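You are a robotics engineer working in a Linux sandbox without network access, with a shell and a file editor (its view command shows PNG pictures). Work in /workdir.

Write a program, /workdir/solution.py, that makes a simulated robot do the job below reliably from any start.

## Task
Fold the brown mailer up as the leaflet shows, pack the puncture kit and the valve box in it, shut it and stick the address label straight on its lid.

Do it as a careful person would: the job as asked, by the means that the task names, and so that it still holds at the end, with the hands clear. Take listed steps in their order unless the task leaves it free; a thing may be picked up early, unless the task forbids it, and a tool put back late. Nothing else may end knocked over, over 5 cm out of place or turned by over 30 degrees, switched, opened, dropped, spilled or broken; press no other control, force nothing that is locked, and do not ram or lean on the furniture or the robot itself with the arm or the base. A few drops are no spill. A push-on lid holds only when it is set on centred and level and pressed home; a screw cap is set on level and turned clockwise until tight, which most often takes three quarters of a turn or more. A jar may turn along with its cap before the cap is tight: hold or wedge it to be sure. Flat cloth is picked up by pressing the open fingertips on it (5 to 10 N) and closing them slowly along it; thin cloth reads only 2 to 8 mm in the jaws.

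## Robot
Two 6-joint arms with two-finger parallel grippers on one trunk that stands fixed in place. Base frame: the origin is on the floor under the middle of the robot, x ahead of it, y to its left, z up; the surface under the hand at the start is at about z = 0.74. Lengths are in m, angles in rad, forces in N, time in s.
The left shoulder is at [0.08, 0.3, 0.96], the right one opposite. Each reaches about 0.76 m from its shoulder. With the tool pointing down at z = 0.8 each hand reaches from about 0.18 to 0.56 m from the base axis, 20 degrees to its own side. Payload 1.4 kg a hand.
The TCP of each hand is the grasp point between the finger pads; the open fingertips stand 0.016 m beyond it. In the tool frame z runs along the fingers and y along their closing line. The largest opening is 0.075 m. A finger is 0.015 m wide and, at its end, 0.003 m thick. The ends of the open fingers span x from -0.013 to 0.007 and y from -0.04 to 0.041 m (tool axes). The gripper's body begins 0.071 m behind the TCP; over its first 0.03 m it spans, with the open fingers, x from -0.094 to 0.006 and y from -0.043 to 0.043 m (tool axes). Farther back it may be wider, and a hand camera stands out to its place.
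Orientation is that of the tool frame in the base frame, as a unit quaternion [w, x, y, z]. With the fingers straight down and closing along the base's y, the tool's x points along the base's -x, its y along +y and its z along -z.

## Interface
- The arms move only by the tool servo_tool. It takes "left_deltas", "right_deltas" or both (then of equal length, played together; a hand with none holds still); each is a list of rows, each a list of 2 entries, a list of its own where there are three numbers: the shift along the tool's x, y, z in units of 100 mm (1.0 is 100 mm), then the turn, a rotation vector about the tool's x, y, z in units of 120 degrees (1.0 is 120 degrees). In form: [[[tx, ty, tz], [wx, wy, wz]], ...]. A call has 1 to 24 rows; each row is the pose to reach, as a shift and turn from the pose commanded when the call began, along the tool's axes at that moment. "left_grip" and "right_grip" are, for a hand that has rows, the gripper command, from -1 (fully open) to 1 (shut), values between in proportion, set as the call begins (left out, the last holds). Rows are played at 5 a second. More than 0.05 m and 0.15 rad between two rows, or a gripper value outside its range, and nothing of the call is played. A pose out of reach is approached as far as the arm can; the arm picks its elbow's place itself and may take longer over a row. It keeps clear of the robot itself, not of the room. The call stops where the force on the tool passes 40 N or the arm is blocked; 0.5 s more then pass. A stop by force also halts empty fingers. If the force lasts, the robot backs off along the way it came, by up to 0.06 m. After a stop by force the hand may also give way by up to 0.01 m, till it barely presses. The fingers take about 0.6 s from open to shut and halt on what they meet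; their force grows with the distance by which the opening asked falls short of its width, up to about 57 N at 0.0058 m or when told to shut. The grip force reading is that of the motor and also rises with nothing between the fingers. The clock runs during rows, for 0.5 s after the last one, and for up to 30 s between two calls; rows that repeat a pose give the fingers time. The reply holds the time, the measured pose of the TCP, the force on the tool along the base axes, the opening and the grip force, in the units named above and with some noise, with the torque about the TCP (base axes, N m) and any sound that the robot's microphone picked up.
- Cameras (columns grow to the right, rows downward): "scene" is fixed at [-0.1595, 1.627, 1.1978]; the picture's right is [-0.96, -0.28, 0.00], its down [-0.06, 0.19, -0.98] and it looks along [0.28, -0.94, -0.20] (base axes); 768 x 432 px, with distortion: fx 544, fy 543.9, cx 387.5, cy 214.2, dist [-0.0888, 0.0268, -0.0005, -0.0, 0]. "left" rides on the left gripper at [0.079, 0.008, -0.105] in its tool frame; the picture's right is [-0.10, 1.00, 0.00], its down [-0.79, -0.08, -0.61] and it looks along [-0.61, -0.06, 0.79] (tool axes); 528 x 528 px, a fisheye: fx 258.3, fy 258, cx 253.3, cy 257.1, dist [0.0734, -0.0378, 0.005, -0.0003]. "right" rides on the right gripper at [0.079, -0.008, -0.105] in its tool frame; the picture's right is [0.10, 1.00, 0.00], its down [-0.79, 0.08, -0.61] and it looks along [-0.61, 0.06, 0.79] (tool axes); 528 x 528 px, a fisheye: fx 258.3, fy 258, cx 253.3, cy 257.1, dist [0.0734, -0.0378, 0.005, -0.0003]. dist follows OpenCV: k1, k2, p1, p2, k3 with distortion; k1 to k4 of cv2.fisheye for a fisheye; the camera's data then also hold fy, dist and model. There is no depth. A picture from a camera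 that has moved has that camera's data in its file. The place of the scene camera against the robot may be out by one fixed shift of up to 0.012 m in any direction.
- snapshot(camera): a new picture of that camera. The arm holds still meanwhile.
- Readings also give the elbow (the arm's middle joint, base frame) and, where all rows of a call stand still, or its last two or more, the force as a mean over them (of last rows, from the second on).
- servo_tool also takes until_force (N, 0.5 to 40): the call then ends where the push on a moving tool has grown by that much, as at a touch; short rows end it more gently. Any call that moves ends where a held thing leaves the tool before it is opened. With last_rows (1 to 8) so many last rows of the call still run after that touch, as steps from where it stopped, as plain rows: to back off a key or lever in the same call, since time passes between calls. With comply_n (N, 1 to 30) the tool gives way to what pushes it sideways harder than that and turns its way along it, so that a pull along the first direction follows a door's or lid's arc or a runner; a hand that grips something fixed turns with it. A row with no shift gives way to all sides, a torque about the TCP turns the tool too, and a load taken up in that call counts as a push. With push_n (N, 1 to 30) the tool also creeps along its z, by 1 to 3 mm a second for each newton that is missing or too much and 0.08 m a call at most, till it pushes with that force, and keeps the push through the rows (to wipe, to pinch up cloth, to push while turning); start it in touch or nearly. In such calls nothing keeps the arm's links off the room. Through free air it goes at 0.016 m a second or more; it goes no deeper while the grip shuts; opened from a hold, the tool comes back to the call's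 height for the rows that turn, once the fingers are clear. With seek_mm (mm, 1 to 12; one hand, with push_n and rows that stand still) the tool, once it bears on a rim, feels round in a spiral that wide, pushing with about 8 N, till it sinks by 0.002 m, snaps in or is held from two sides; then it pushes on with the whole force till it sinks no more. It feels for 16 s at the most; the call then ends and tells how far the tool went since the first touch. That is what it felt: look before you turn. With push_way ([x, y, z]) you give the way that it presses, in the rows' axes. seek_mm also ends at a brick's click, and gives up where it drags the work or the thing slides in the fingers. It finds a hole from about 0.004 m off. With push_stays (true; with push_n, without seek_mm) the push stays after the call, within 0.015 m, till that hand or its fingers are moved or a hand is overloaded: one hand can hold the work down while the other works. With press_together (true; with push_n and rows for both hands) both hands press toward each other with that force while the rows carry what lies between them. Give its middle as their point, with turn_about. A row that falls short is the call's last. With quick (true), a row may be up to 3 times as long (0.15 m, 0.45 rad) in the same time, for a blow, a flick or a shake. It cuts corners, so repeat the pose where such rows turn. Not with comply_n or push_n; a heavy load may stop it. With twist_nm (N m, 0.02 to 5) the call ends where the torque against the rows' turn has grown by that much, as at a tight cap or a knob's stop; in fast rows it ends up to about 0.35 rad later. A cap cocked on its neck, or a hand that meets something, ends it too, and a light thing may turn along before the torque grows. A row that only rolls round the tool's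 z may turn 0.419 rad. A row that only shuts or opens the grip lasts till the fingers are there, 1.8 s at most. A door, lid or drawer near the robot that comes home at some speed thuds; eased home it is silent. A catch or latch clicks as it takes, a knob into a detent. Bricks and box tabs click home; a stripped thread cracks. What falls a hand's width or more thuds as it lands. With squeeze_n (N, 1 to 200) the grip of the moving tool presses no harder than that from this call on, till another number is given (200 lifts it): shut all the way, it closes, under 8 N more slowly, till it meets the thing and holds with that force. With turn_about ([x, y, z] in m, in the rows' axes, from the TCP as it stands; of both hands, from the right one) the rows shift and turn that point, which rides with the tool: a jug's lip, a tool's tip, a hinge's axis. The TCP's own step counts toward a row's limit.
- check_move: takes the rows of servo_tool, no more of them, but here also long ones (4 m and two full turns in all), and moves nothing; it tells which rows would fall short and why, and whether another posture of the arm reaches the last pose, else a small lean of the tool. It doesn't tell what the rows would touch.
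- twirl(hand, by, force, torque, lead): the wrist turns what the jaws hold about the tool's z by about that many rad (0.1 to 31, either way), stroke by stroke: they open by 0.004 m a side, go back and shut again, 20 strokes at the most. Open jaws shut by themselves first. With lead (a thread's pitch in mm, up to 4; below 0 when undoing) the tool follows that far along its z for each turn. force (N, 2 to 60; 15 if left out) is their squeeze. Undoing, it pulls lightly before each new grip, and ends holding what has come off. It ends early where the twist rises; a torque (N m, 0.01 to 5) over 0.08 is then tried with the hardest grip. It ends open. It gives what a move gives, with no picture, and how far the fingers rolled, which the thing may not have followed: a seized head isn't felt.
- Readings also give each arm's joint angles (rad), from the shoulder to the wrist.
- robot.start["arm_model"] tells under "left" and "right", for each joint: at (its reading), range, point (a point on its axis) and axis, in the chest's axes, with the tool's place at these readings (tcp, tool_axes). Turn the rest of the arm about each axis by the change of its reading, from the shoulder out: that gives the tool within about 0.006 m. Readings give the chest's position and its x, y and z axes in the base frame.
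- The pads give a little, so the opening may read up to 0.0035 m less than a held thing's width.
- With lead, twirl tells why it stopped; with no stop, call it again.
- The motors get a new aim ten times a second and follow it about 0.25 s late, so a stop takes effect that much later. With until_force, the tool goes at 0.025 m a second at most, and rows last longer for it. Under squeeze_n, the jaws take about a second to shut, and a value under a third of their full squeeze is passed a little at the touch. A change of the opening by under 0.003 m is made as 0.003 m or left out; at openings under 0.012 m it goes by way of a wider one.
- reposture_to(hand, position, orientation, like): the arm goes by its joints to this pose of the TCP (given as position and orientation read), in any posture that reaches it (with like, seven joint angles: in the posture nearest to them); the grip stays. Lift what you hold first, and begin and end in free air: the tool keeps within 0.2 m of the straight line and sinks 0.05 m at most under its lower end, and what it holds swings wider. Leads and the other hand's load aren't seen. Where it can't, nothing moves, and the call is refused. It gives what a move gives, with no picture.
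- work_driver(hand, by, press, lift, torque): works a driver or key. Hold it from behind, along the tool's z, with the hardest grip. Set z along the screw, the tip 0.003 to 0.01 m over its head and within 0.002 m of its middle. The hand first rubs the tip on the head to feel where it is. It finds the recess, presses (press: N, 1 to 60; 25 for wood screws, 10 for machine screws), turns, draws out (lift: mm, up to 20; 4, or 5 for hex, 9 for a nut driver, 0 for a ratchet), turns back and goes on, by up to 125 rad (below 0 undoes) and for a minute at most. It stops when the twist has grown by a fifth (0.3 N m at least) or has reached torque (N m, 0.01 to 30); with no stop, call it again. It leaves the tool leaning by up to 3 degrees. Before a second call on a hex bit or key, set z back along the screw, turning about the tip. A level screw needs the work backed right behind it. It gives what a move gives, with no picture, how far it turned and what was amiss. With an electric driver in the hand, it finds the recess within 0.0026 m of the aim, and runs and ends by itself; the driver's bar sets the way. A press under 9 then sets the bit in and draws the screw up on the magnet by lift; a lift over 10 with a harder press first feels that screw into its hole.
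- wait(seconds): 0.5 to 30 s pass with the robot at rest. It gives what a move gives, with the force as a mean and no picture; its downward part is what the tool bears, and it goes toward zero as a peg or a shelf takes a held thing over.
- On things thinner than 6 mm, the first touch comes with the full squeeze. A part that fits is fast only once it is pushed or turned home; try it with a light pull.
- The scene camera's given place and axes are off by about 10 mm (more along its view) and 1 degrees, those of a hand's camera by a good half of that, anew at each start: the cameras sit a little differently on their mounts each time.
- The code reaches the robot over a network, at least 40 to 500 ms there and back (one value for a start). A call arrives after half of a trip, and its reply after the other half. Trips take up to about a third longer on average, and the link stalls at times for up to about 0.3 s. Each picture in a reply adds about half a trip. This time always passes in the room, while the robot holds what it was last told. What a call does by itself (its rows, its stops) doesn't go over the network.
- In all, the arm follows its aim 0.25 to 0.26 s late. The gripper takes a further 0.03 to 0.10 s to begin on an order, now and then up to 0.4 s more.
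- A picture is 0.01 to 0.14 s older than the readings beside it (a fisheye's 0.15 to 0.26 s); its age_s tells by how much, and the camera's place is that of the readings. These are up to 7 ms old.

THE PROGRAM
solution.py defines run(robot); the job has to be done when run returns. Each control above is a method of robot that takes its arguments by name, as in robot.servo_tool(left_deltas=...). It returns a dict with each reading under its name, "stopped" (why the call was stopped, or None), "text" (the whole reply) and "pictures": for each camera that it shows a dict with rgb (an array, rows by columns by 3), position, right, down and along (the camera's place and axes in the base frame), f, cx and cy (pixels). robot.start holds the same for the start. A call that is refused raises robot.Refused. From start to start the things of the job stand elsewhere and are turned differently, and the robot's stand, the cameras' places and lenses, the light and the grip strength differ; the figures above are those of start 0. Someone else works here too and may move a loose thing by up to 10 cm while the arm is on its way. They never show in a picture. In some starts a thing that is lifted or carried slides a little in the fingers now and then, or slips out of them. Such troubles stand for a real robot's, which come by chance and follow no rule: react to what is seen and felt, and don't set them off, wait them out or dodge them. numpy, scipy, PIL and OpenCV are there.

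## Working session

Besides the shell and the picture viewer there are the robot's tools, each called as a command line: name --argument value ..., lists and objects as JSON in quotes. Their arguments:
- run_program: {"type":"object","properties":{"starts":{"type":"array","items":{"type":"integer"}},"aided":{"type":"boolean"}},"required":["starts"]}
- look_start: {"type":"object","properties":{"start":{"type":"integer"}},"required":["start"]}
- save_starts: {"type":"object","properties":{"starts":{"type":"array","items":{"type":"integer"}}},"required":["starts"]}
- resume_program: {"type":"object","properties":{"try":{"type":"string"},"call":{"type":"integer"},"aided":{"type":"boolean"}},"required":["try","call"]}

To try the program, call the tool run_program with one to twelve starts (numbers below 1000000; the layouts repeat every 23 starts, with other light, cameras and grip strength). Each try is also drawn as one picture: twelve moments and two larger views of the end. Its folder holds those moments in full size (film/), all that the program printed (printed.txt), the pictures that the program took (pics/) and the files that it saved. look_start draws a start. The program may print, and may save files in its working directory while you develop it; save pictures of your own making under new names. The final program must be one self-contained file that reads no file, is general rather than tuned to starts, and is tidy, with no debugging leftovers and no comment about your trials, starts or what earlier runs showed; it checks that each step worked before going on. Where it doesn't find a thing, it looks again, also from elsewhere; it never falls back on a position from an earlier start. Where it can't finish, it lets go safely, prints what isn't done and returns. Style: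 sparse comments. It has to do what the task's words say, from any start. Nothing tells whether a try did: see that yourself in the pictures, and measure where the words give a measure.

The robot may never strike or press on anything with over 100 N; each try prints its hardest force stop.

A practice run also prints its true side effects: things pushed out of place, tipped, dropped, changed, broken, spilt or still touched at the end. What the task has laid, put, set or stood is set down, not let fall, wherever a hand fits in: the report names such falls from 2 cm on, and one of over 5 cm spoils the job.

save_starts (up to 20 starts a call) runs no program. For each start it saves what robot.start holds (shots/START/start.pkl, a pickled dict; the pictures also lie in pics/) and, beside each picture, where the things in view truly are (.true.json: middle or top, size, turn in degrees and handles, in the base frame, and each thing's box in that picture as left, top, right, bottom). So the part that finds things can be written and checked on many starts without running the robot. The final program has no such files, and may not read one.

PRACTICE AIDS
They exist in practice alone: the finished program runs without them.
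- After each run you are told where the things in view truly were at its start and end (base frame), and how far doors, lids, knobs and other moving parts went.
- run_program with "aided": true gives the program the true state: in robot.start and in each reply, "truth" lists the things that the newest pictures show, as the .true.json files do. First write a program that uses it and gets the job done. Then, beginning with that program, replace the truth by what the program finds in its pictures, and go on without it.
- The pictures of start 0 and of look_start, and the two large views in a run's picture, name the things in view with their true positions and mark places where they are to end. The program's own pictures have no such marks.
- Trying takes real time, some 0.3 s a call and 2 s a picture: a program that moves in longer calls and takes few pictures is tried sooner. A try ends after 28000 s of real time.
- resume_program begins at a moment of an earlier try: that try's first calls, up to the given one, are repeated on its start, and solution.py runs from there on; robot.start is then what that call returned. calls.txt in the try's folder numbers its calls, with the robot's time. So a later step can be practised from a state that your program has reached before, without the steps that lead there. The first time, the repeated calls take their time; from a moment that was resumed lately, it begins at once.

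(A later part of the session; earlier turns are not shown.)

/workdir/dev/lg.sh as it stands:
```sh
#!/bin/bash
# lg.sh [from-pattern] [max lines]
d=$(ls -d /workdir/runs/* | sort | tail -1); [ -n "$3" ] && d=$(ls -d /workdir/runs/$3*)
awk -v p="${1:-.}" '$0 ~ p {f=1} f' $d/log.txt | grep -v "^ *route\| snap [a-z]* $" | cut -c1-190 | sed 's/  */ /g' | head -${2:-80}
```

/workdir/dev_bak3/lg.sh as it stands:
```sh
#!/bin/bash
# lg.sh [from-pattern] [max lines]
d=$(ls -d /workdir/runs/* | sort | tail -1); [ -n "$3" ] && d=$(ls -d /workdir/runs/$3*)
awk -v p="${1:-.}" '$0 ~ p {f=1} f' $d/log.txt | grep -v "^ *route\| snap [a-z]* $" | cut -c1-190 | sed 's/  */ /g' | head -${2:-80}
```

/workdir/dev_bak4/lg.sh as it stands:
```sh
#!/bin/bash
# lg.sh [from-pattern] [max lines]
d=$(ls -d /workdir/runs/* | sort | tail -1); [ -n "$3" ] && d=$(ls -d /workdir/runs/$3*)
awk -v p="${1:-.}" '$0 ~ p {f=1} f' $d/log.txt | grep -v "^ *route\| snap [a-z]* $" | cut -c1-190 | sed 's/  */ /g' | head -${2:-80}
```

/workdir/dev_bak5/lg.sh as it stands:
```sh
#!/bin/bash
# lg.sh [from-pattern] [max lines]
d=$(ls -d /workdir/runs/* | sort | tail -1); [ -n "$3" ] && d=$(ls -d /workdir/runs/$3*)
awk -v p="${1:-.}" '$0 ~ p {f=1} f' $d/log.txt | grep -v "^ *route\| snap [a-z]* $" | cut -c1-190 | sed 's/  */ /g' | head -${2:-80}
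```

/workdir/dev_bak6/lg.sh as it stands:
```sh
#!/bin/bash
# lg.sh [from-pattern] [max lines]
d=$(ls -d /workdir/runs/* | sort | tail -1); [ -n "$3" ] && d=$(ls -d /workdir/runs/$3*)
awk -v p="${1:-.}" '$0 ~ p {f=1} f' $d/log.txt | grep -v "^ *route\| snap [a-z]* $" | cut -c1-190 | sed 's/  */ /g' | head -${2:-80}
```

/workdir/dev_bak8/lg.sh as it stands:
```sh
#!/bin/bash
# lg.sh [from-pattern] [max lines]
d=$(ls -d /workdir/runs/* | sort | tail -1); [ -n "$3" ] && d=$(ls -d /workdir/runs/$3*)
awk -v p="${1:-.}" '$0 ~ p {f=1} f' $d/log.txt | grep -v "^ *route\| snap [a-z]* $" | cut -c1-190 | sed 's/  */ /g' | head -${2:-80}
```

```bash
cd /workdir/dev; ./lg.sh "PLAN" 200 072 | sed 's/kit=([^)]*)//; s/box=([^)]*)//' | grep "PLAN\|lid=\|SNAG\|mailer=\|^[0-9]* l.* 6[0-9]\.\|SEEN" | head -70
```

```text
PLAN Shut lid 11.3 right [-1, 44, 30] seat [48. 68. 43.] (0, 40, -45)
773 l [-266.2 68.9 210.8] e [-314.2 -8.9 167.8] F [-1. -3. -2.] g 0.0/39 w[10.4 45.9 41.2] 
778 l [48. 66.3 40.3] e [ 0. -1.5 -2.7] F [ 1. 2. -0.] g 0.0/39 mailer=(342, 4, 741, -77, 0)  
784 l [49. 66.3 43.7] e [ 1. -1.5 0.7] F [-1. -2. -0.] g 0.0/40  back=91 tuck=64 lid=11
785 l [49.1 66.2 43.7] e [ 1.1 -1.6 0.7] F [-1. -1. 1.] g 0.0/39 tuck=82 lid=22
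786 l [49.4 66.5 43.3] e [ 1.4 -1.4 0.3] F [1. 1. 1.] g 0.0/40 tuck=104 lid=31
787 l [49.2 66. 43. ] e [ 1.2 -1.9 -0. ] F [-1. -2. 0.] g 0.0/39 mailer=(341, 4, 741, -77, 0) tuck=125 lid=30
788 l [49.6 62.2 42.1] e [ 1.6 -5.6 -0.9] F [0. 2. 0.] g 0.0/39 mailer=(337, 3, 741, -78, 0)   tuck=121 lid=20
789 l [47.4 50.1 41.5] e [ -0.6 -17.7 -1.5] F [-3. -4. 1.] g 0.0/39 w[-2.5 2. -1.3] mailer=(326, 1, 741, -80, 0)   lid=17 tuck=67
790 l [47.8 50.1 41.9] e [ -0.2 -17.7 -1.1] F [-2. -1. 2.] g 0.0/40 w[-2.5 2. -1.2] mailer=(325, 1, 741, -80, 0)   lid=22 tuck=71
SNAG Snag the lid sticks
792 l [26. 86.5 63.4] e [ 0.5 -0.3 1.5] F [-3. -4. 0.] g 0.0/39  wing_r=89
793 r [39.1 -0.6 97.4] e [ 0.3 26.5 18. ] F [-0. 2. 0.] g 47.7/1 w[ 6.2 0.7 -1.3] mailer=(325, 1, 742, -80, 0)
794 l [-340.1 11.1 232. ] e [0.5 0.1 2. ] F [1. 2. 2.] g 0.0/40 mailer=(325, 2, 741, -80, 0) 
795 r [199.6 -37.4 131. ] e [-120. 114.4 -99. ] F [-0. -1. -1.] g 47.5/0 w[23.8 1.1 61.5] mailer=(308, -29, 741, -83, 0)   wing_r=79 tu
798 l [ 61.4 -73.5 182.7] e [-1. -3.4 -0.7] F [-5. 0. -0.] g 0.0/39 
 SEEN 0.69 [301.5 -26.1 -82.5] {'lid': 11, 'tuck': 70, 'wing_r': 100, 'wing_l': 105} off [-6.5 2.9] 0.5 {'tuck': (70, 67), 'top_r': (90, 93), 'inner_r': (90, 87), 'wing_r': (100, 79), 'top
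 SEEN 0.96 [304.8 -25.3 277.1] {'lid': 13, 'tuck': 67, 'wing_r': 78} off [-3.2 3.7] 0.1 {'top_r': (90, 93), 'inner_r': (90, 87), 'top_l': (90, 82), 'inner_l': (90, 98)} clicks 4
PLAN Carry 14.9 [304.8 -25.3 277.1] [360. 25. 232.5] 25 25
811 l [ 1.5 -60.8 69.5] e [1.5 0.6 0.8] F [-3. -1. 0.] g 36.0/0 
813 l [ 0.9 -60.5 69. ] e [0.9 0.8 0.4] F [-3. -0. -0.] g 36.0/0 
815 l [ -1.1 -61.1 27. ] e [-1.1 0.4 -1.6] F [-0. -1. 2.] g 2.5/22 mailer=(306, -29, 741, -84, 0)  
816 l [ 1.1 -65.8 29.7] e [ 1.1 -4.3 -4. ] F [ 2. 2. -1.] g 2.5/22 mailer=(353, 23, 743, -129, 2)  
817 l [ 0.6 -64.8 27.7] e [ 0.6 -3.4 -0.9] F [ 1. -1. 2.] g 2.5/22 mailer=(355, 22, 743, -128, 1)  
818 l [ 0.4 -65.6 27.1] e [ 0.4 -4.1 -1.6] F [-1. -1. 0.] g 40.5/0 mailer=(355, 22, 741, -128, 0)   lid=13
 SEEN 0.96 [353.1 26.5 232. ] {} off [-1.9 4.5] 0.0 {'top_r': (90, 93), 'inner_r': (90, 87), 'top_l': (90, 82)} clicks 4
PLAN Carry 14.3 [353.1 26.5 232. ] [360. 25. 232.5] 3 3
826 l [ 2.5 -62.9 68.7] e [ 2.5 -1.5 0.1] F [-2. -3. 1.] g 36.5/0 
827 l [ 0.2 -60.9 68.5] e [ 0.2 0.5 -0.1] F [-0. -3. 1.] g 36.5/0 
829 l [ 0.5 -60. 68.3] e [ 0.5 1.3 -0.4] F [-1. -2. 1.] g 36.5/0 
831 l [ 0.2 -61.7 27. ] e [ 0.2 -0.3 -1.7] F [ 0. -1. 2.] g 2.5/22 mailer=(353, 24, 741, -129, 0)  
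832 l [ -1.3 -62.3 33.5] e [-1.3 -0.9 -0.1] F [-1. -2. -1.] g 2.5/22 mailer=(360, 24, 747, -128, 1)  
833 l [ -1.4 -62.3 28.3] e [-1.4 -0.9 -0.4] F [ 1. -0. 0.] g 2.5/22 mailer=(360, 24, 742, -128, 1)  
834 l [ -2.2 -63.3 26.9] e [-2.2 -1.9 -1.8] F [-0. -2. 1.] g 40.5/0 mailer=(360, 24, 741, -128, 0)  
 SEEN 0.94 [357.4 28.7 232.1] {} off [-2.6 4.7] 0.1 {'top_r': (90, 93), 'inner_r': (90, 87), 'top_l': (90, 82)} clicks 4
843 l [-129. -143.5 222.7] e [ 62.9 116.8 -7.3] F [ 0. 0. -1.] g 40.5/0 w[ 1.9 13.3 -53.5] 
```

```bash
cd /workdir/dev; ls -la; wc -l *.py; cat build.sh; cat /workdir/tmp/lg.sh; grep -n "^class \|^def " p5_steps.py p4_plan.py p7_job.py
```

```text
total 252
drwxr-xr-x  3 agent agent  4096 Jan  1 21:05 .
drwxr-xr-x 16 agent agent  4096 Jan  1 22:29 ..
-rwxr-xr-x  1 agent agent   420 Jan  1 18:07 build.sh
-rw-r--r--  1 agent agent  1413 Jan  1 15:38 dry.py
-rw-r--r--  1 agent agent  3042 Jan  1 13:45 e15.py
-rw-r--r--  1 agent agent  2182 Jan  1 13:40 e16.py
-rw-r--r--  1 agent agent   809 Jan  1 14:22 e17.py
-rw-r--r--  1 agent agent  2002 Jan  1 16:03 e18.py
-rw-r--r--  1 agent agent   604 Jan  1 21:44 e19.py
-rw-r--r--  1 agent agent  1270 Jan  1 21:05 e20.py
-rwxr-xr-x  1 agent agent   372 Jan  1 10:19 ev.sh
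-rw-r--r--  1 agent agent  1236 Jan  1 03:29 fitarm.py
-rw-r--r--  1 agent agent  2723 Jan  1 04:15 fitcol.py
-rw-r--r--  1 agent agent  2232 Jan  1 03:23 geo.py
-rw-r--r--  1 agent agent  1383 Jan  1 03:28 lay.py
-rwxr-xr-x  1 agent agent   269 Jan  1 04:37 lg.sh
-rw-r--r--  1 agent agent  1096 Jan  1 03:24 meas.py
-rw-r--r--  1 agent agent  2555 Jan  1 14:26 off.py
drwxr-xr-x  2 agent agent  4096 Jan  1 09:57 old
-rw-r--r--  1 agent agent  2921 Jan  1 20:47 p0_dev.py
-rw-r--r--  1 agent agent 15896 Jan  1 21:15 p1_arm.py
-rw-r--r--  1 agent agent 25655 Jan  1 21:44 p2_eyes.py
-rw-r--r--  1 agent agent 12478 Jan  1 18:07 p3_room.py
-rw-r--r--  1 agent agent 10829 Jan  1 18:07 p4_plan.py
-rw-r--r--  1 agent agent 43069 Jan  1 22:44 p5_steps.py
-rw-r--r--  1 agent agent  5777 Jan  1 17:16 p6_survey.py
-rw-r--r--  1 agent agent 19092 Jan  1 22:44 p7_job.py
-rw-r--r--  1 agent agent  1135 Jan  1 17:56 pics.py
-rw-r--r--  1 agent agent  1011 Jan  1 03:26 show.py
-rw-r--r--  1 agent agent  4652 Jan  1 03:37 vis0.py
-rw-r--r--  1 agent agent  1704 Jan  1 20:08 vt.py
-rw-r--r--  1 agent agent  2615 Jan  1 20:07 vw.py
-rw-r--r--  1 agent agent  3347 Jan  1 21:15 x_common.py
    24 dry.py
    32 e15.py
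    38 e16.py
    17 e17.py
    28 e18.py
    16 e19.py
    30 e20.py
    22 fitarm.py
    53 fitcol.py
    45 geo.py
    23 lay.py
    22 meas.py
    48 off.py
    53 p0_dev.py
   394 p1_arm.py
   509 p2_eyes.py
   233 p3_room.py
   228 p4_plan.py
   808 p5_steps.py
   123 p6_survey.py
   368 p7_job.py
    15 pics.py
    18 show.py
    66 vis0.py
    27 vt.py
    36 vw.py
    58 x_common.py
  3334 total
#!/bin/bash
# build.sh main.py [run start mark]
cd /workdir/dev
cat p1_arm.py p0_dev.py p[2-9]_*.py x_common.py $1 > ../solution.py
if [ -n "$2" ]; then f=$(ls ../runs/$(printf %03d $2)_start$3/$4.pkl); echo "RESUME = '$(base64 -w0 $f)'" >> ../solution.py; echo $f; grep -h "MARK $4 " $(dirname $f)/log.txt; fi
echo "STOP = ${STOP:-99}" >> ../solution.py
python3 -c "import ast;ast.parse(open('../solution.py').read())"
p5_steps.py:5:class Side:
p5_steps.py:19:def sides(out, alongs, pitches=(-20, -10, 0, 10, 20, 30)):
p5_steps.py:23:def slack(key):
p5_steps.py:27:def with_parts(name):
p5_steps.py:31:class Press(Hold):
p5_steps.py:48:class Pinch(Hold):
p5_steps.py:99:def handle(states, force=0):
p5_steps.py:103:class Slide:
p5_steps.py:162:class Carry:
p5_steps.py:184:class Prise(Step):
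p5_steps.py:221:def finger_skin():
p5_steps.py:231:def spring_back(angle):
p5_steps.py:235:def strain(ease):
p5_steps.py:239:def easiest_paths(ease, turning):
p5_steps.py:256:class Fold(Step):
p5_steps.py:365:class Front(Fold):
p5_steps.py:373:class Tilt(Fold):
p5_steps.py:386:class Flatten(Step):
p5_steps.py:406:class Back(Fold):
p5_steps.py:417:class Ear(Fold):
p5_steps.py:435:class Wing(Fold):
p5_steps.py:447:class Roll(Step):
p5_steps.py:519:class Seat(Step):
p5_steps.py:539:class Move(Step):
p5_steps.py:619:class Pack(Move):
p5_steps.py:627:class Crease(Pinch):
p5_steps.py:652:class Prop(Hold):
p5_steps.py:673:class Shut(Step):
p5_steps.py:719:class Dab(Step):
p5_steps.py:739:class Label(Step):
p4_plan.py:13:def stacked(keys):
p4_plan.py:17:def pick(keys, index):
p4_plan.py:21:def placed(key, pose):
p4_plan.py:27:def stylus(point, R, push=(0, 0, 0)):
p4_plan.py:33:def bent(state, **angles):
p4_plan.py:40:def local_shape(state):
p4_plan.py:44:def from_card(centres, states, without=(), skip=0):
p4_plan.py:52:def ease_at(room, arm, keys, pose):
p4_plan.py:62:def links_from_card(centres, state, pose):
p4_plan.py:66:class Step:
p4_plan.py:116:class Either:
p4_plan.py:126:class Hold(Step):
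p4_plan.py:143:def wrap(angle):
p4_plan.py:147:def between(a, b, count):
p4_plan.py:153:def travel(a, b):
p4_plan.py:157:def lack_of_room(steps, room, pose, enough=np.inf):
p4_plan.py:166:class Floor:
p7_job.py:10:class Hands:
p7_job.py:138:class Job(Hands):cat: /workdir/tmp/lg.sh: No such file or directory
```

```bash
cd /workdir/dev; cat p4_plan.py
```

```text
# ---------------------------------------------------------------- choosing how to do a step

# A fingertip pose in the mailer's frame, with the jaws' gap and the force to exert.
Key = namedtuple("Key", "tip R gap push")
Plan = namedtuple("Plan", "score step arm way seat")
TILTS = np.array([tool(*a) for a in product(range(0, 360, 30), (-20, 0, 20, 40), (-45, -30, -15, 0, 15, 30, 45))])
TURNS = np.arccos(np.clip((np.einsum("aij,bij->ab", TILTS, TILTS) - 1) / 2, -1, 1))
ENOUGH = 0.02


def stacked(keys):
    return Key(*map(np.array, zip(*keys)))


def pick(keys, index):
    return Key(*(a[index] for a in keys))


def placed(key, pose):
    """The key's fingertip pose in the room, for a mailer at pose (x, y, yaw)."""
    turn = rz(pose[..., 2])
    return apply(turn, key.tip) + pose[..., :3] * vec(1, 1, 0) + TABLE * UP, turn @ key.R


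def stylus(point, R, push=(0, 0, 0)):
    """The shut fingers with their lowest corner at point (mm)."""
    corner = -6 * np.tanh(20 * R[..., 2:, 0]) * R[..., 0]
    return Key((np.asarray(point) - corner) * MM, R, 0.0, wrench(push))


def bent(state, **angles):
    state = state.copy()
    for name, angle in angles.items():
        state[2 + INDEX[name]] = rad(angle)
    return state


def local_shape(state):
    return Shape(np.r_[0, 0, 0, state[3:]])


def from_card(centres, states, without=(), skip=0):
    """Room between balls in the mailer's frame and the card in any of the states; skip leaves the fingertips out."""
    keep = np.flatnonzero((np.arange(centres.shape[-2]) >= FINGERS) | (np.arange(centres.shape[-2]) % (FINGERS // 2) >= skip))
    points = centres[..., keep, :] + TABLE * UP
    near = np.min([card_distance(local_shape(state), points, without) for state in states], 0)
    return (np.minimum(near, points[..., 2] - TABLE) - RADII[keep]).min(-1)


def ease_at(room, arm, keys, pose):
    """The room that an arm has at the keys, and the balls that it fills; those of its links as they are commanded."""
    q = inverse(arm.side, *placed(keys, pose))
    told = q + joint_loads(arm.side, q, keys.push @ rz(-pose[..., 2])) * (1 / STIFFNESS + FLEX)
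    centres, as_told = balls(arm.side, q, keys.gap), balls(arm.side, told, keys.gap)
    ease = np.minimum.reduce([0.1 * leeway(q), 0.1 * leeway(told) + 0.01, room.free(centres),
                              (SHELF.distance(as_told) - SHELF_MARGIN - RADII).min(-1)])
    return ease, np.where(LINK[:, None], as_told, centres)


def links_from_card(centres, state, pose):
    return (card_distance(Shape(np.r_[pose[:3], state[3:]]), centres[..., LINK, :]) - RADII[LINK]).min(-1)


class Step:
    """One piece of work: the ways to go about it, the keys of each, and how the other hand may hold the mailer."""
    hold, angle, after = None, None, {}
    # The room that it wants, and poses of the mailer (x, y, yaw in degrees) near which it tends to have it.
    need, spots = 0.016, [(0.42, 0.04, -90)]

    def offer(self, ways, keys, states, merit, choices=60):
        """Keep the ways for which the mailer itself leaves most room; each key goes with a state of the mailer."""
        best = np.argsort(-merit)[:min(choices, (merit > 0).sum() + 1)]
        self.ways, self.keys, self.states, self.merit = [ways[k] for k in best], pick(keys, best), states, merit[best]

    def ease(self, room, arm, keys, pose):
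        ease, centres = ease_at(room, arm, keys, pose)
        links = [links_from_card(centres[:, k], state, pose) for k, state in enumerate(self.states)]
        return np.minimum(ease, np.transpose(links)), centres

    def candidates(self, room, arm, pose):
        ease, centres = self.ease(room, arm, self.keys, pose)
        return [(min(e, ENOUGH, m) + 0.1 * (min(e, 0.05) + m), arm, *rest)
                for e, m, *rest in zip(ease.min(1), self.merit, self.ways, centres)]

    def best(self, room, pose, least=-1):
        """The plan with most room; below least, its score is only an upper bound."""
        found = [way for arm in room.body.arms for way in self.candidates(room, arm, pose)]
        best, seats = Plan(-1, self, None, None, None), {}
        for score, arm, way, worker in sorted([(room.swayed(f[0]), *f[1:]) for f in found], key=lambda f: -f[0])[:10]:
            seat = None
            if self.hold and score > max(best.score, least):
                if arm not in seats:
                    seats[arm] = self.hold.seats(room, room.other(arm), pose, self.states[::2])
                some, ease, centres = seats[arm]
                ease = room.swayed(np.min([ease] + [apart(centres, pose) for pose in worker], 0))
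                seat = self.hold.ways[some[ease.argmax()]]
                score = min(score, min(ease.max(), ENOUGH) + 0.2 * ease.max())
            if score > best.score:
                best = Plan(score, self, arm, way, seat)
        return best

    def perform(self, job, arm, way, seat):
        holder = job.room.other(arm)
        job.park(arm if self.hold else holder)
        if self.hold:
            self.hold.take(job, holder, seat)
        self.do(job, arm, way, seat)
        job.eyes.expect(10, **self.after)
        if self.hold:
            job.park(arm)
            self.hold.release(job, holder, seat)


class Either:
    """Steps that do the same; whichever has most room is taken."""

    def __init__(self, *steps):
        self.steps, self.need, self.spots = steps, steps[0].need, steps[0].spots

    def best(self, room, pose, least=-1):
        return max((step.best(room, pose, least) for step in self.steps), key=lambda plan: plan.score)


class Hold(Step):
    """Ways for a hand to keep the mailer in place; the last key of each is the one that is held."""

    def seats(self, room, arm, pose, states):
        ease, centres = ease_at(room, arm, self.keys, pose)
        ease = np.minimum(ease.min(1), self.merit)
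        some = np.argsort(-ease)[:250]
        links = [links_from_card(centres[some, -1], state, pose) for state in states]
        return some, np.min([ease[some]] + links, 0), centres[some, -1]


# ---------------------------------------------------------------- where to put the mailer

GRID = np.stack(np.meshgrid(np.arange(0.27, 0.64, 0.015), np.arange(-0.245, 0.36, 0.015), rad(np.arange(-180, 180, 7.5)),
                            indexing="ij"), -1)


def wrap(angle):
    return (angle + np.pi) % (2 * np.pi) - np.pi


def between(a, b, count):
    step = b - a
    step[2] = wrap(step[2])
    return a + np.linspace(0, 1, count)[:, None] * step


def travel(a, b):
    return norm((b - a)[..., :2]) + 0.15 * np.abs(wrap((b - a)[..., 2]))


def lack_of_room(steps, room, pose, enough=np.inf):
    """By how much the tightest of the steps falls short; the reckoning ends once that passes enough."""
    lack = -np.inf
    for step in steps:
        if lack < enough:
            lack = max(lack, step.need - step.best(room, pose, step.need - enough).score)
    return lack


class Floor:
    """The poses to which the mailer, folded as it is, can be slid without meeting anything."""

    def __init__(self, room, state):
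        self.room, self.start = room, state[:3]
        shape, outside = local_shape(state), np.ones((400, 400), np.uint8)
        for R, t, outline in zip(shape.R, shape.t, OUTLINES):
            cv2.fillConvexPoly(outside, np.int32(np.round((outline @ R[:2, :2].T + t[:2]) / (2 * MM) + 200)), 0)
        self.field = cv2.distanceTransform(outside, cv2.DIST_L2, 5) * 2 * MM
        self.feet = vec(*product((-0.083, 0.083), (-0.062, 0.062), [0]), shape.at("back", 0, 116) * vec(1, 1, 0))
        self.things = np.vstack([block.outline() for block in room.blocks.values()] + [vec(0.1, 0, 0)])
        self.poses = np.vstack([GRID.reshape(-1, 3), self.start])
        clear = np.concatenate([self.clearance(part) for part in np.array_split(self.poses, 20)])
        index = np.arange(len(self.poses) - 1).reshape(GRID.shape[:3])
        near = np.flatnonzero(travel(self.start, self.poses) < 0.03)
        pairs = [(index[1:], index[:-1]), (index[:, 1:], index[:, :-1]), (index, np.roll(index, 1, 2)),
                 (near, np.full_like(near, len(self.poses) - 1))]
        a, b = (np.concatenate([pair[k].ravel() for pair in pairs]) for k in (0, 1))
        tight = np.minimum(clear[a], clear[b])
        a, b, tight = (v[tight > min(0.012, clear[-1] - 2 * MM)] for v in (a, b, tight))
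        cost = (travel(self.poses[a], self.poses[b]) + 1e-6) * (1 + 200 * np.maximum(0.025 - tight, 0))
        self.cost, self.before = dijkstra(coo_matrix((cost, (a, b)), (len(clear),) * 2), False, len(clear) - 1, True)
        self.cost[:-1][clear[:-1] < 0.014] = np.inf

    def distance(self, poses, points):
        """From the card, with the mailer at each pose, to the nearest of the points."""
        local = (points - poses[..., None, :]) @ rz(poses[..., 2])
        cells = np.clip(np.round(local[..., :2] / (2 * MM) + 200).astype(int), 0, 399)
        return self.field[cells[..., 1], cells[..., 0]].min(-1)

    def clearance(self, poses):
        feet = self.feet @ rz(-poses[..., 2]) + poses[..., None, :]
        return np.minimum(self.distance(poses, self.things), self.room.on_table(feet).min(-1) + 0.01)

    def way_to(self, goal):
        """Poses along a way to the goal, in as few straight slides as may be."""
        stops = [np.where(np.isfinite(self.cost), travel(goal, self.poses), np.inf).argmin()]
        while self.before[stops[-1]] >= 0:
            stops.append(self.before[stops[-1]])
        stops, way = self.poses[stops], [self.start]
        while len(stops) > 1:
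            for k, stop in enumerate(stops[:-1]):
                leg = between(way[-1], stop, int(travel(way[-1], stop) / 0.008) + 2)
                if self.clearance(leg).min() > min(self.clearance(stops[k:]).min(), 0.025) - 3 * MM:
                    break
            way, stops = way + list(leg[1:]), stops[:k + 1]
        return np.array(way)

    def place_for(self, steps):
        """A pose at which the steps have room, or the roomiest found; poses near one that fails are tried late."""
        spots = np.array(steps[0].spots) * (1, 1, rad(1))
        doubt = 0.3 * self.cost + travel(self.poses[:, None], spots).min(1)
        best = lack_of_room(steps, self.room, self.start), self.start
        for tries in range(150):
            k = doubt.argmin()
            if best[0] <= max(tries - 25, 0) * 0.08 * MM or not np.isfinite(doubt[k]):
                break
            lack = lack_of_room(steps, self.room, self.poses[k], best[0])
            log("    try", self.poses[k] * (1e3, 1e3, deg(1)), "lack %.1f" % (lack * 1e3))  # DEV
            if lack < max(best[0] - MM, 1e-9):
                best = lack, self.poses[k]
            doubt += (0.02 + 5 * min(lack, 0.02)) * np.exp(-(travel(self.poses, self.poses[k]) / 0.05) ** 2)
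        return best[1]
```

```bash
cd /workdir/dev; sed -n 1,183p p5_steps.py; echo ......; sed -n 625,808p p5_steps.py
```

```text
# ---------------------------------------------------------------- the steps

class Side:
    """Poses for work at one side of the mailer: the jaws close along u, which runs outward; lengths in mm."""

    def __init__(self, out, flip, along, pitch):
        self.turn, self.flip, self.along, self.pitch = rz(rad(out)), flip, along, pitch

    def key(self, u, z, lean, gap=0, push=(0, 0), finger=1):
        """The end of the outer finger (or, with -1, the inner) at (u, z), the hand leaning outward."""
        R = self.turn @ tool(90 * self.flip, self.pitch, lean * self.flip)
        corner = R @ vec(6 * np.sign(self.pitch), -finger * self.flip * gap / 2, 0) * MM
        tip = self.turn @ vec(u, self.along, z) * MM - corner
        return Key(tip, R, gap * MM, wrench(self.turn @ vec(push[0], 0, push[1]), corner))


def sides(out, alongs, pitches=(-20, -10, 0, 10, 20, 30)):
    return [Side(out, *way) for way in product((1, -1), alongs, pitches)]


def slack(key):
    return key._replace(push=SLACK)


def with_parts(name):
    return [part for part in NAMES if MOVES_WITH[INDEX[part], INDEX[name]]]


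class Press(Hold):
    """A fingertip presses on the card."""

    def __init__(self, states, points, force, height=CARD):
        ways = [stylus((*point, height), R, -force * UP) for point in points for R in TILTS]
        keys = pick(stacked(ways), (slice(None), None))
        self.offer(ways, keys, states, 2 * from_card(hand_balls(*keys[:3]), states, skip=3)[:, 0] - MM, len(ways))

    def take(self, job, arm, seat):
        job.approach(arm, slack(seat)._replace(tip=seat.tip + 10 * MM * UP))
        job.follow(arm, [slack(seat), seat], 0.02)
        job.eyes.moved()

    def release(self, job, arm, seat):
        job.leave(arm, -0.03 * arm.aim[1][:, 2])


class Pinch(Hold):
    """A standing panel is pinched from above; if a wall is named, that is then stood upright."""

    def __init__(self, states, name, points, force=0, wall=None, squeeze=22):
        self.name, self.wall, self.force, self.squeeze = name, wall, force, squeeze
        self.after = {wall: 88} if wall else {}
        ways, state = list(product(points, (1, -1), (-55, -45, -30, -15, 0, 15, 30, 45, 55))), states[0]
        upright = self.stood(state, 90)
        keys = stacked([stacked([self.at(way, state, 40, 36), self.at(way, state, 0, 36), self.at(way, upright, press=force)]) for way in ways])
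        centres = hand_balls(*keys[:3])
        room = np.minimum(from_card(centres[:, :2], [state], [name], skip=3).min(1), from_card(centres[:, 2], states[1:] + [upright], [name], skip=3))
        self.offer(ways, keys, [state, state, upright], 2 * room - 1e-4 * np.abs([way[2] for way in ways]), len(ways))

    def stood(self, state, angle):
        return bent(state, **{self.wall: angle}) if self.wall else state

    def at(self, way, state, off=0, gap=CARD, press=0, lift=0):
        (x, y), flip, pitch = way
        shape, along = local_shape(state), rz(rad(pitch)) @ vec(0, -np.sign(y), 0)
        R = shape.R[INDEX[self.name]] @ np.array([np.cross(flip * UP, along), flip * UP, along]).T
        return Key(shape.at(self.name, x, y + off * np.sign(y)) + (lift * MM - TABLE) * UP, R, gap * MM, wrench(-press * UP))

    def grip(self, job, arm, way):
        job.approach(arm, self.at(way, job.state, 40, 36))
        job.follow(arm, [self.at(way, job.state, 0, 36)], 0.04)
        job.body.settle(arm)
        job.squeeze(arm, self.squeeze)
        job.eyes.moved(3 * MM, 3)

    def take(self, job, arm, way, upright=89):
        self.grip(job, arm, way)
        if self.wall:
            angles = np.linspace(job.eyes.angle(self.wall), upright, 3)
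            job.follow(arm, [self.at(way, self.stood(job.state, angle), press=3) for angle in angles], 0.03, 1)
            job.eyes.expect(3, **{self.wall: upright})
        else:
            job.follow(arm, [self.at(way, job.state, press=self.force)], 0.03, 1)

    def release(self, job, arm, way):
        job.follow(arm, [self.at(way, job.state)], 0.03, 1)
        job.unclasp(arm, 40)
        job.follow(arm, [self.at(way, job.state, 45, 40)], 0.05)
        job.eyes.expect(**{self.wall or self.name: None})
        job.eyes.moved(2 * MM, 1)

    def do(self, job, arm, way, seat):
        self.take(job, arm, way, 93)
        job.dwell(2)
        self.release(job, arm, way)


def handle(states, force=0):
    return Pinch(states, "front", [(x, -88) for x in (-45, -25, 0, 25, 45)], force, "front")


class Slide:
    """A fingertip of each hand bears on the flat card and takes it along a way."""
    POINTS = {"base": [(x, y) for x in (-62, 62) for y in (-42, 42)], "back": [(-45, 90), (45, 90)],
              "lid": [(x, y) for x in (-50, 50) for y in (150, 212)],
              "outer_l": [(-115, -35), (-115, 35)], "outer_r": [(115, -35), (115, 35)]}
    LEANS = np.array([tool(*a) for a in product(range(-90, 91, 30), (-15, 0, 20, 35), (-25, 0, 25))])

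    def __init__(self, room, state, poses):
        self.poses = poses
        flat = [name for name in self.POINTS if (np.abs(state[3:-1][MOVES_WITH[INDEX[name]][1:]]) < rad(10)).all()]
        points = vec(*[(*point, CARD) for name in flat for point in self.POINTS[name]])
        if state[2 + INDEX["lid"]] > rad(60):
            points = vec(*product((-68, 68), (-46, 46), [TOP]))
        some, found = poses[np.linspace(0, len(poses) - 1, 5).astype(int)], []
        for arm in room.body.arms:
            keys = self.keys(arm, points[:, None, None], self.LEANS[:, None], some)
            ease, centres = ease_at(room, arm, keys, some)
            ease = np.minimum(ease, 2 * room.on_table(centres[..., 0, :])).min(-1)
            ease = np.minimum(ease, 0.03) - 0.03 * (1 + self.LEANS[:, 2, 2])
            k = np.repeat(np.arange(len(points)), 12), np.argsort(-ease, 1)[:, :12].ravel()
            card = 2 * from_card(hand_balls(keys.tip[k], keys.R[k], 0.0), [state], skip=3).min(-1) + 4 * MM
            found.append((points[k[0]], self.LEANS[k[1]], np.minimum(ease[k], card), centres[k]))
        left, right = found
        lever = norm(left[0][:, None] - right[0]) * MM
        score = np.minimum(np.minimum.outer(left[2], right[2]), (lever - 0.13) / 2)
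        for j in np.argsort(-score.max(0)):
            score[:, j] = np.min([score[:, j]] + [apart(left[3][:, k], right[3][j, k]) for k in range(len(some))], 0)
        best = np.unravel_index(room.swayed(score).argmax(), score.shape)
        self.score, self.seats = score[best], [(hand[0][k], hand[1][k]) for hand, k in zip(found, best)]

    @staticmethod
    def keys(arm, point, lean, poses):
        """The hand keeps its bearing to the arm while the card turns under it."""
        reach = placed(Key(point * MM, DOWN, 0, 0), poses)[0] - foot(arm.side)
        return stylus(point, rz(np.arctan2(reach[..., 1], reach[..., 0]) - poses[..., 2]) @ lean, -9 * UP)

    def do(self, job):
        arms = job.body.arms
        # The hand that reaches farther across goes first.
        order = sorted(zip(arms, self.seats), key=lambda pair: pair[0].side * placed(self.keys(pair[0], *pair[1], job.state[:3]), job.state)[0][1])
        job.park(order[1][0])
        for arm, seat in order:
            key = self.keys(arm, *seat, job.state[:3])
            job.approach(arm, slack(key)._replace(tip=key.tip + 10 * MM * UP))
        poses = self.poses + np.linspace(1, 0, len(self.poses))[:, None] * wrap(job.state[:3] - self.poses[0])
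        tracks = {arm: placed(self.keys(arm, *seat, poses), poses) for arm, seat in zip(arms, self.seats)}

        def both(rows, lift, press, drag, speed):
            job.body.play({arm: [(tips[k] + lift * UP, R[k], wrench(drag * unit(np.gradient(tips, axis=0))[k] - press * UP)) for k in rows]
                           for arm, (tips, R) in tracks.items()}, speed)

        both([0], 0, 0, 0, 0.02)
        both([0], 0, 9, 0, 0.02)
        job.eyes.moved(8 * MM, 4, poses[-1])
        both(range(len(poses)), 0, 9, 4, 0.06)
        both([-1], 0, 0, 0, 0.03)
        both([-1], 0.02, 0, 0, 0.04)


class Carry:
    """The mailer is dragged along a way by its front wall."""

    def __init__(self, room, state, poses):
        self.poses, self.hold, self.score = poses, handle([state]), -np.inf
        some = poses[np.linspace(0, len(poses) - 1, 7).astype(int)]
        for arm in room.body.arms:
            ease = np.min([self.hold.ease(room, arm, self.hold.keys, pose)[0].min(1) for pose in some], 0)
            ease = np.minimum(np.minimum(ease, self.hold.merit), 0.03) - 1e-4 * np.abs([way[0][0] for way in self.hold.ways])
            if ease.max() > self.score:
                self.score, self.arm, self.way = ease.max(), arm, self.hold.ways[ease.argmax()]

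    def do(self, job):
        job.park(job.room.other(self.arm))
        self.hold.grip(job, self.arm, self.way)
        poses = self.poses + np.linspace(1, 0, len(self.poses))[:, None] * wrap(job.state[:3] - self.poses[0])
        key = self.hold.at(self.way, job.state, lift=5)
        job.eyes.moved(4 * MM, 3, poses[-1])
        job.body.play({self.arm: list(zip(*placed(key, poses)))}, 0.06)
        self.hold.release(job, self.arm, self.way)


......


class Crease(Pinch):
    """The tuck flap is pinched and swung forward, bearing down on the lid to keep the mailer in place."""
    spots = Wing.spots

    def __init__(self, state, angle):
        self.name, self.wall, self.squeeze, self.after = "tuck", None, 30, {"lid": 0, "tuck": spring_back(angle) + 6}
        self.marks = [(deg(state[2 + INDEX["lid"]]) * (1 - t) - 8 * t, deg(state[2 + INDEX["tuck"]]) * (1 - t) + angle * t) for t in np.linspace(0, 1, 6)]
        ways = list(product([(x, 256) for x in (-20, 0, 20)], (1, -1), range(-40, 41, 10)))
        states = [state] + [bent(state, lid=lid, tuck=tuck) for lid, tuck in self.marks[1::2]]
        keys = stacked([stacked([self.at(way, state, 40, 36)] + [self.at(way, s, press=4) for s in states[1:]]) for way in ways])
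        centres = hand_balls(*keys[:3])
        room = np.min([from_card(centres[:, k], [s], ["tuck"], skip=3) for k, s in enumerate(states)], 0)
        self.offer(ways, keys, states, 2 * room - 1e-4 * np.abs([way[2] for way in ways]))

    def do(self, job, arm, way, seat):
        self.grip(job, arm, way)
        states = [bent(job.state, lid=lid, tuck=tuck) for lid, tuck in self.marks]
        for state in states:
            job.follow(arm, [self.at(way, state, press=4)], 0.05, 1)
        job.dwell(3)
        job.eyes.expect(6, **self.after)
        job.follow(arm, [self.at(way, state, press=4) for state in (states[-2], job.state)], 0.05, 1)
        self.release(job, arm, way)


class Prop(Hold):
    """A fingertip stands behind the back wall."""

    def __init__(self, states, x):
        ways = [Key(vec(x, 63 + np.abs(R[1, :2]) @ (6, 3), z) * MM, R, 0.0, SLACK) for z in (34, 43) for R in TILTS]
        keys = pick(stacked(ways), (slice(None), None))._replace(push=np.tile(wrench((0, -5, 0)), (len(ways), 1, 1, 1)))
        self.offer(ways, keys, states, 8 * MM + 2 * from_card(hand_balls(*keys[:3]), states, skip=3)[:, 0], len(ways))

    @staticmethod
    def against(seat, force):
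        return seat._replace(push=wrench((0, -max(force, 0.5), 0)))

    def take(self, job, arm, seat):
        job.approach(arm, seat._replace(tip=seat.tip + vec(0, 10 * MM, 0)))
        job.follow(arm, [self.against(seat, 0)], 0.015)
        job.eyes.moved()

    def release(self, job, arm, seat):
        job.follow(arm, [seat._replace(tip=seat.tip + vec(0, 12 * MM, 0))], 0.04)


class Shut(Step):
    """With the jaws astride the lid's end, one fingertip turns the tuck flap in; then the other presses the lid home."""
    # Lid and tuck flap angles; the hand's lean; the force toward the lid's crease.
    MARKS = ((12, 72, 0, 1.5), (24, 88, 0, 3.2), (33, 106, 0, 5.5), (41, 117, 0, 7.5), (50, 117, 7, 7.5),
             (60, 117, 16, 7.5), (68, 117, 23, 7.5), (75, 114, 25, 5))
    name, GAP, after = "lid", 48, {"lid": 85, "tuck": 92}
    need, spots = 0.012, [(0.36, 0.03, -80), (0.38, 0.18, -140), (0.38, -0.15, -40)]

    def __init__(self, state, side):
        ways, self.start = sides(-90, (44 * side,), range(-30, 41, 10)), deg(state[2 + np.array([INDEX["lid"], INDEX["tuck"]])])
        marks = [(*self.start, 0), self.MARKS[3], self.MARKS[-2]]
        states = [bent(state, lid=mark[0], tuck=mark[1]) for mark in marks]
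        keys = stacked([stacked([self.at(way, *mark) for mark in marks]) for way in ways])
        centres = hand_balls(*keys[:3])
        room = [from_card(centres[:, k], [bent(state, lid=mark[0] - lag, tuck=mark[1]) for lag in (0, 10)], skip=8) for k, mark in enumerate(marks)]
        self.offer(ways, keys, states, np.minimum(2 * np.min(room, 0) - 0.02, ENOUGH) - 1e-4 * np.abs([way.pitch for way in ways]))
        self.hold = Prop(states, 48 * side)

    @staticmethod
    def along_lid(lid, length):
        return vec(-61.5, 56.5) + length * polar(90 - lid)

    def at(self, way, lid, tuck, lean, force=0, off=0):
        slope = 90 - lid - tuck
        point = self.along_lid(lid, 119.7) + 34 * polar(slope) + (CARD / 2 + off) * polar(slope + 90)
        return way.key(*point, lean, self.GAP, -force * polar(97 - lid))

    def on_lid(self, way, lid, gap, force):
        return way.key(*self.along_lid(lid, 72) + CARD / 2 * polar(180 - lid), 0, gap, (0, -force), -1)

    def do(self, job, arm, way, seat):
        job.approach(arm, self.at(way, *self.start, 0, off=14))
        job.follow(arm, [self.at(way, *self.start, 0)], 0.02)
        for lid, tuck, *rest in self.MARKS:
            key = self.at(way, max(lid, self.start[0]), max(tuck, self.start[1]), *rest)
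            job.follow(arm, [key], 0.04, other=Prop.against(seat, key.push[0] @ (0, 1, 0.3)))
            if norm(arm.tip - arm.aim[0]) > 0.028:
                raise Snag("the lid sticks")
        job.follow(arm, [self.on_lid(way, 76, self.GAP, 4)], 0.03, other=Prop.against(seat, 0))
        peek()  # DEV
        job.unclasp(arm, 72)
        job.follow(arm, [self.on_lid(way, 80, 72, 4), self.on_lid(way, 91, 72, 8)], 0.03)
        job.dwell(5)
        job.leave(arm, 60 * MM * UP)


class Dab(Step):
    """Both fingertips press on the shut lid, at one place after another."""

    def __init__(self, state, name, points, force, gap):
        self.name, self.points, self.force, self.gap = name, points, force, gap
        ways = [tool(heading, pitch) for heading, pitch in product((90, -90), (-15, 0, 15, 30))]
        keys = stacked([stacked([self.at(R, points[0], 25), self.at(R, points[-1], 0, force)]) for R in ways])
        self.offer(ways, keys, [state] * 2, ENOUGH - 0.01 * (1 + keys.R[:, 0, 2, 2]))

    def at(self, R, point, lift, force=0):
        return stylus((*point, TOP + lift), R, -force * UP)._replace(gap=self.gap * MM)

    def do(self, job, arm, way, seat):
        job.approach(arm, self.at(way, self.points[0], 25))
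        for point in self.points:
            job.follow(arm, [self.at(way, point, lift, force) for lift, force in ((9, 0), (0, 0), (0, self.force))], 0.03, rest=3)
            job.follow(arm, [self.at(way, point, lift) for lift in (0, 9)], 0.04)
        job.leave(arm)


class Label(Step):
    """The label's free end is lifted on one finger and pinched; it is peeled off and laid down from its far end."""
    name, ACROSS, FAR, FREE = "label", 18, -58.5, 96

    def __init__(self, state, label):
        self.label, self.state = label, state
        self.hold = Press([state], [(self.ACROSS + x, y) for x in (-20, 0) for y in (5, 20)], 10, TOP)

    def at_feeder(self, way, u, z, gap=0):
        key, turn = way[0].key(u, z, way[1], gap), rz(self.label.yaw - self.state[2])
        origin = rz(-self.state[2]) @ (self.label.centre - vec(*self.state[:2], TABLE)) - 0.075 * UP
        return key._replace(tip=origin + turn @ key.tip, R=turn @ key.R)

    def at_lid(self, way, slope, lift=0, back=0, gap=0):
        """The hand with the label's far end on the lid and its chord at this slope."""
        bend = rad(90 - way[2] - slope)
        u, z = vec(self.FAR + back, TOP + lift) + self.FREE * (1 - 0.09 * bend ** 2) * polar(slope)
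        key = way[0].key(u, z, way[2], gap)
        return key._replace(tip=key.tip + vec(self.ACROSS * MM, 0, 0))

    def best(self, room, pose, least=-1):
        self.state = np.r_[pose[:3], self.state[3:]]
        ways = list(product(sides(-90, (0,), (-30, -20, -10, 0, 10, 20, 30)), (22, 30), (35, 45)))
        keys = stacked([stacked([self.at_feeder(way, 55, 63, 36), self.at_feeder(way, 0, 190), self.at_lid(way, 55), self.at_lid(way, 8)]) for way in ways])
        self.offer(ways, keys, [self.state] * 4, ENOUGH + 1e-4 * np.array([lean + laying - 75 - abs(side.pitch) for side, lean, laying in ways]))
        return super().best(room.without("feeder"), pose, least)

    def sight(self, job, arm):
        view = job.eyes.view(arm)
        share = self.label.trace(view, view.glow, 0.2, height_sd=4 * MM)
        log("  label", share, self.label.centre * 1e3, deg(self.label.yaw))  # DEV
        if share < 0.5:
            raise Missing("label")
        self.state = job.state

    def peel(self, job, arm, way):
        self.state = job.state
        job.room.go(arm, *placed(self.at_feeder(way, 68, 110, 36), self.state), 36 * MM)
        self.sight(job, arm)
        job.follow(arm, [self.at_feeder(way, 66, 85, 36)], 0.03)
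        job.body.settle(arm)
        self.sight(job, arm)
        job.follow(arm, [self.at_feeder(way, 63, 66, 36), self.at_feeder(way, 55, 63, 36)], 0.02)
        job.body.settle(arm, within=MM)
        job.follow(arm, [self.at_feeder(way, 50, 70, 36), self.at_feeder(way, 44, 84, 36)], 0.02)
        job.squeeze(arm, 10)
        job.follow(arm, [self.at_feeder(way, u, z) for u, z in ((28, 105), (15, 135), (0, 165), (0, 190))], 0.04, 1)
        arm.cargo = vec(*product((-0.038, 0, 0.038), [0], (0.02, 0.06, 0.1))) @ ry(rad(way[0].pitch))
        peek(); job.eyes.view(arm); log(TRUTH["address label"])  # DEV

    def lay(self, job, arm, way):
        slope = 90 - way[2] + 8
        job.room.go(arm, *placed(self.at_lid(way, slope, 40), job.state), speed=0.08)
        job.body.settle(arm)
        job.look(arm)
        job.follow(arm, [self.at_lid(way, slope, 8)], 0.03, 1)
        job.body.settle(arm, within=MM)
        job.follow(arm, [self.at_lid(way, angle) for angle in (slope, 45, 35, 25, 15, 8)], 0.03, 1)
        peek(); job.eyes.view(arm); log(TRUTH["address label"])  # DEV

    def perform(self, job, arm, way, seat):
        holder = job.room.other(arm)
        job.park(holder)
        self.peel(job, arm, way)
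        self.lay(job, arm, way)
        self.hold.take(job, holder, seat)
        job.unclasp(arm, 16)
        job.follow(arm, [self.at_lid(way, 8, 0, back, 16) for back in (0, 50)], 0.02)
        job.park(arm)
        self.hold.release(job, holder, seat)
```

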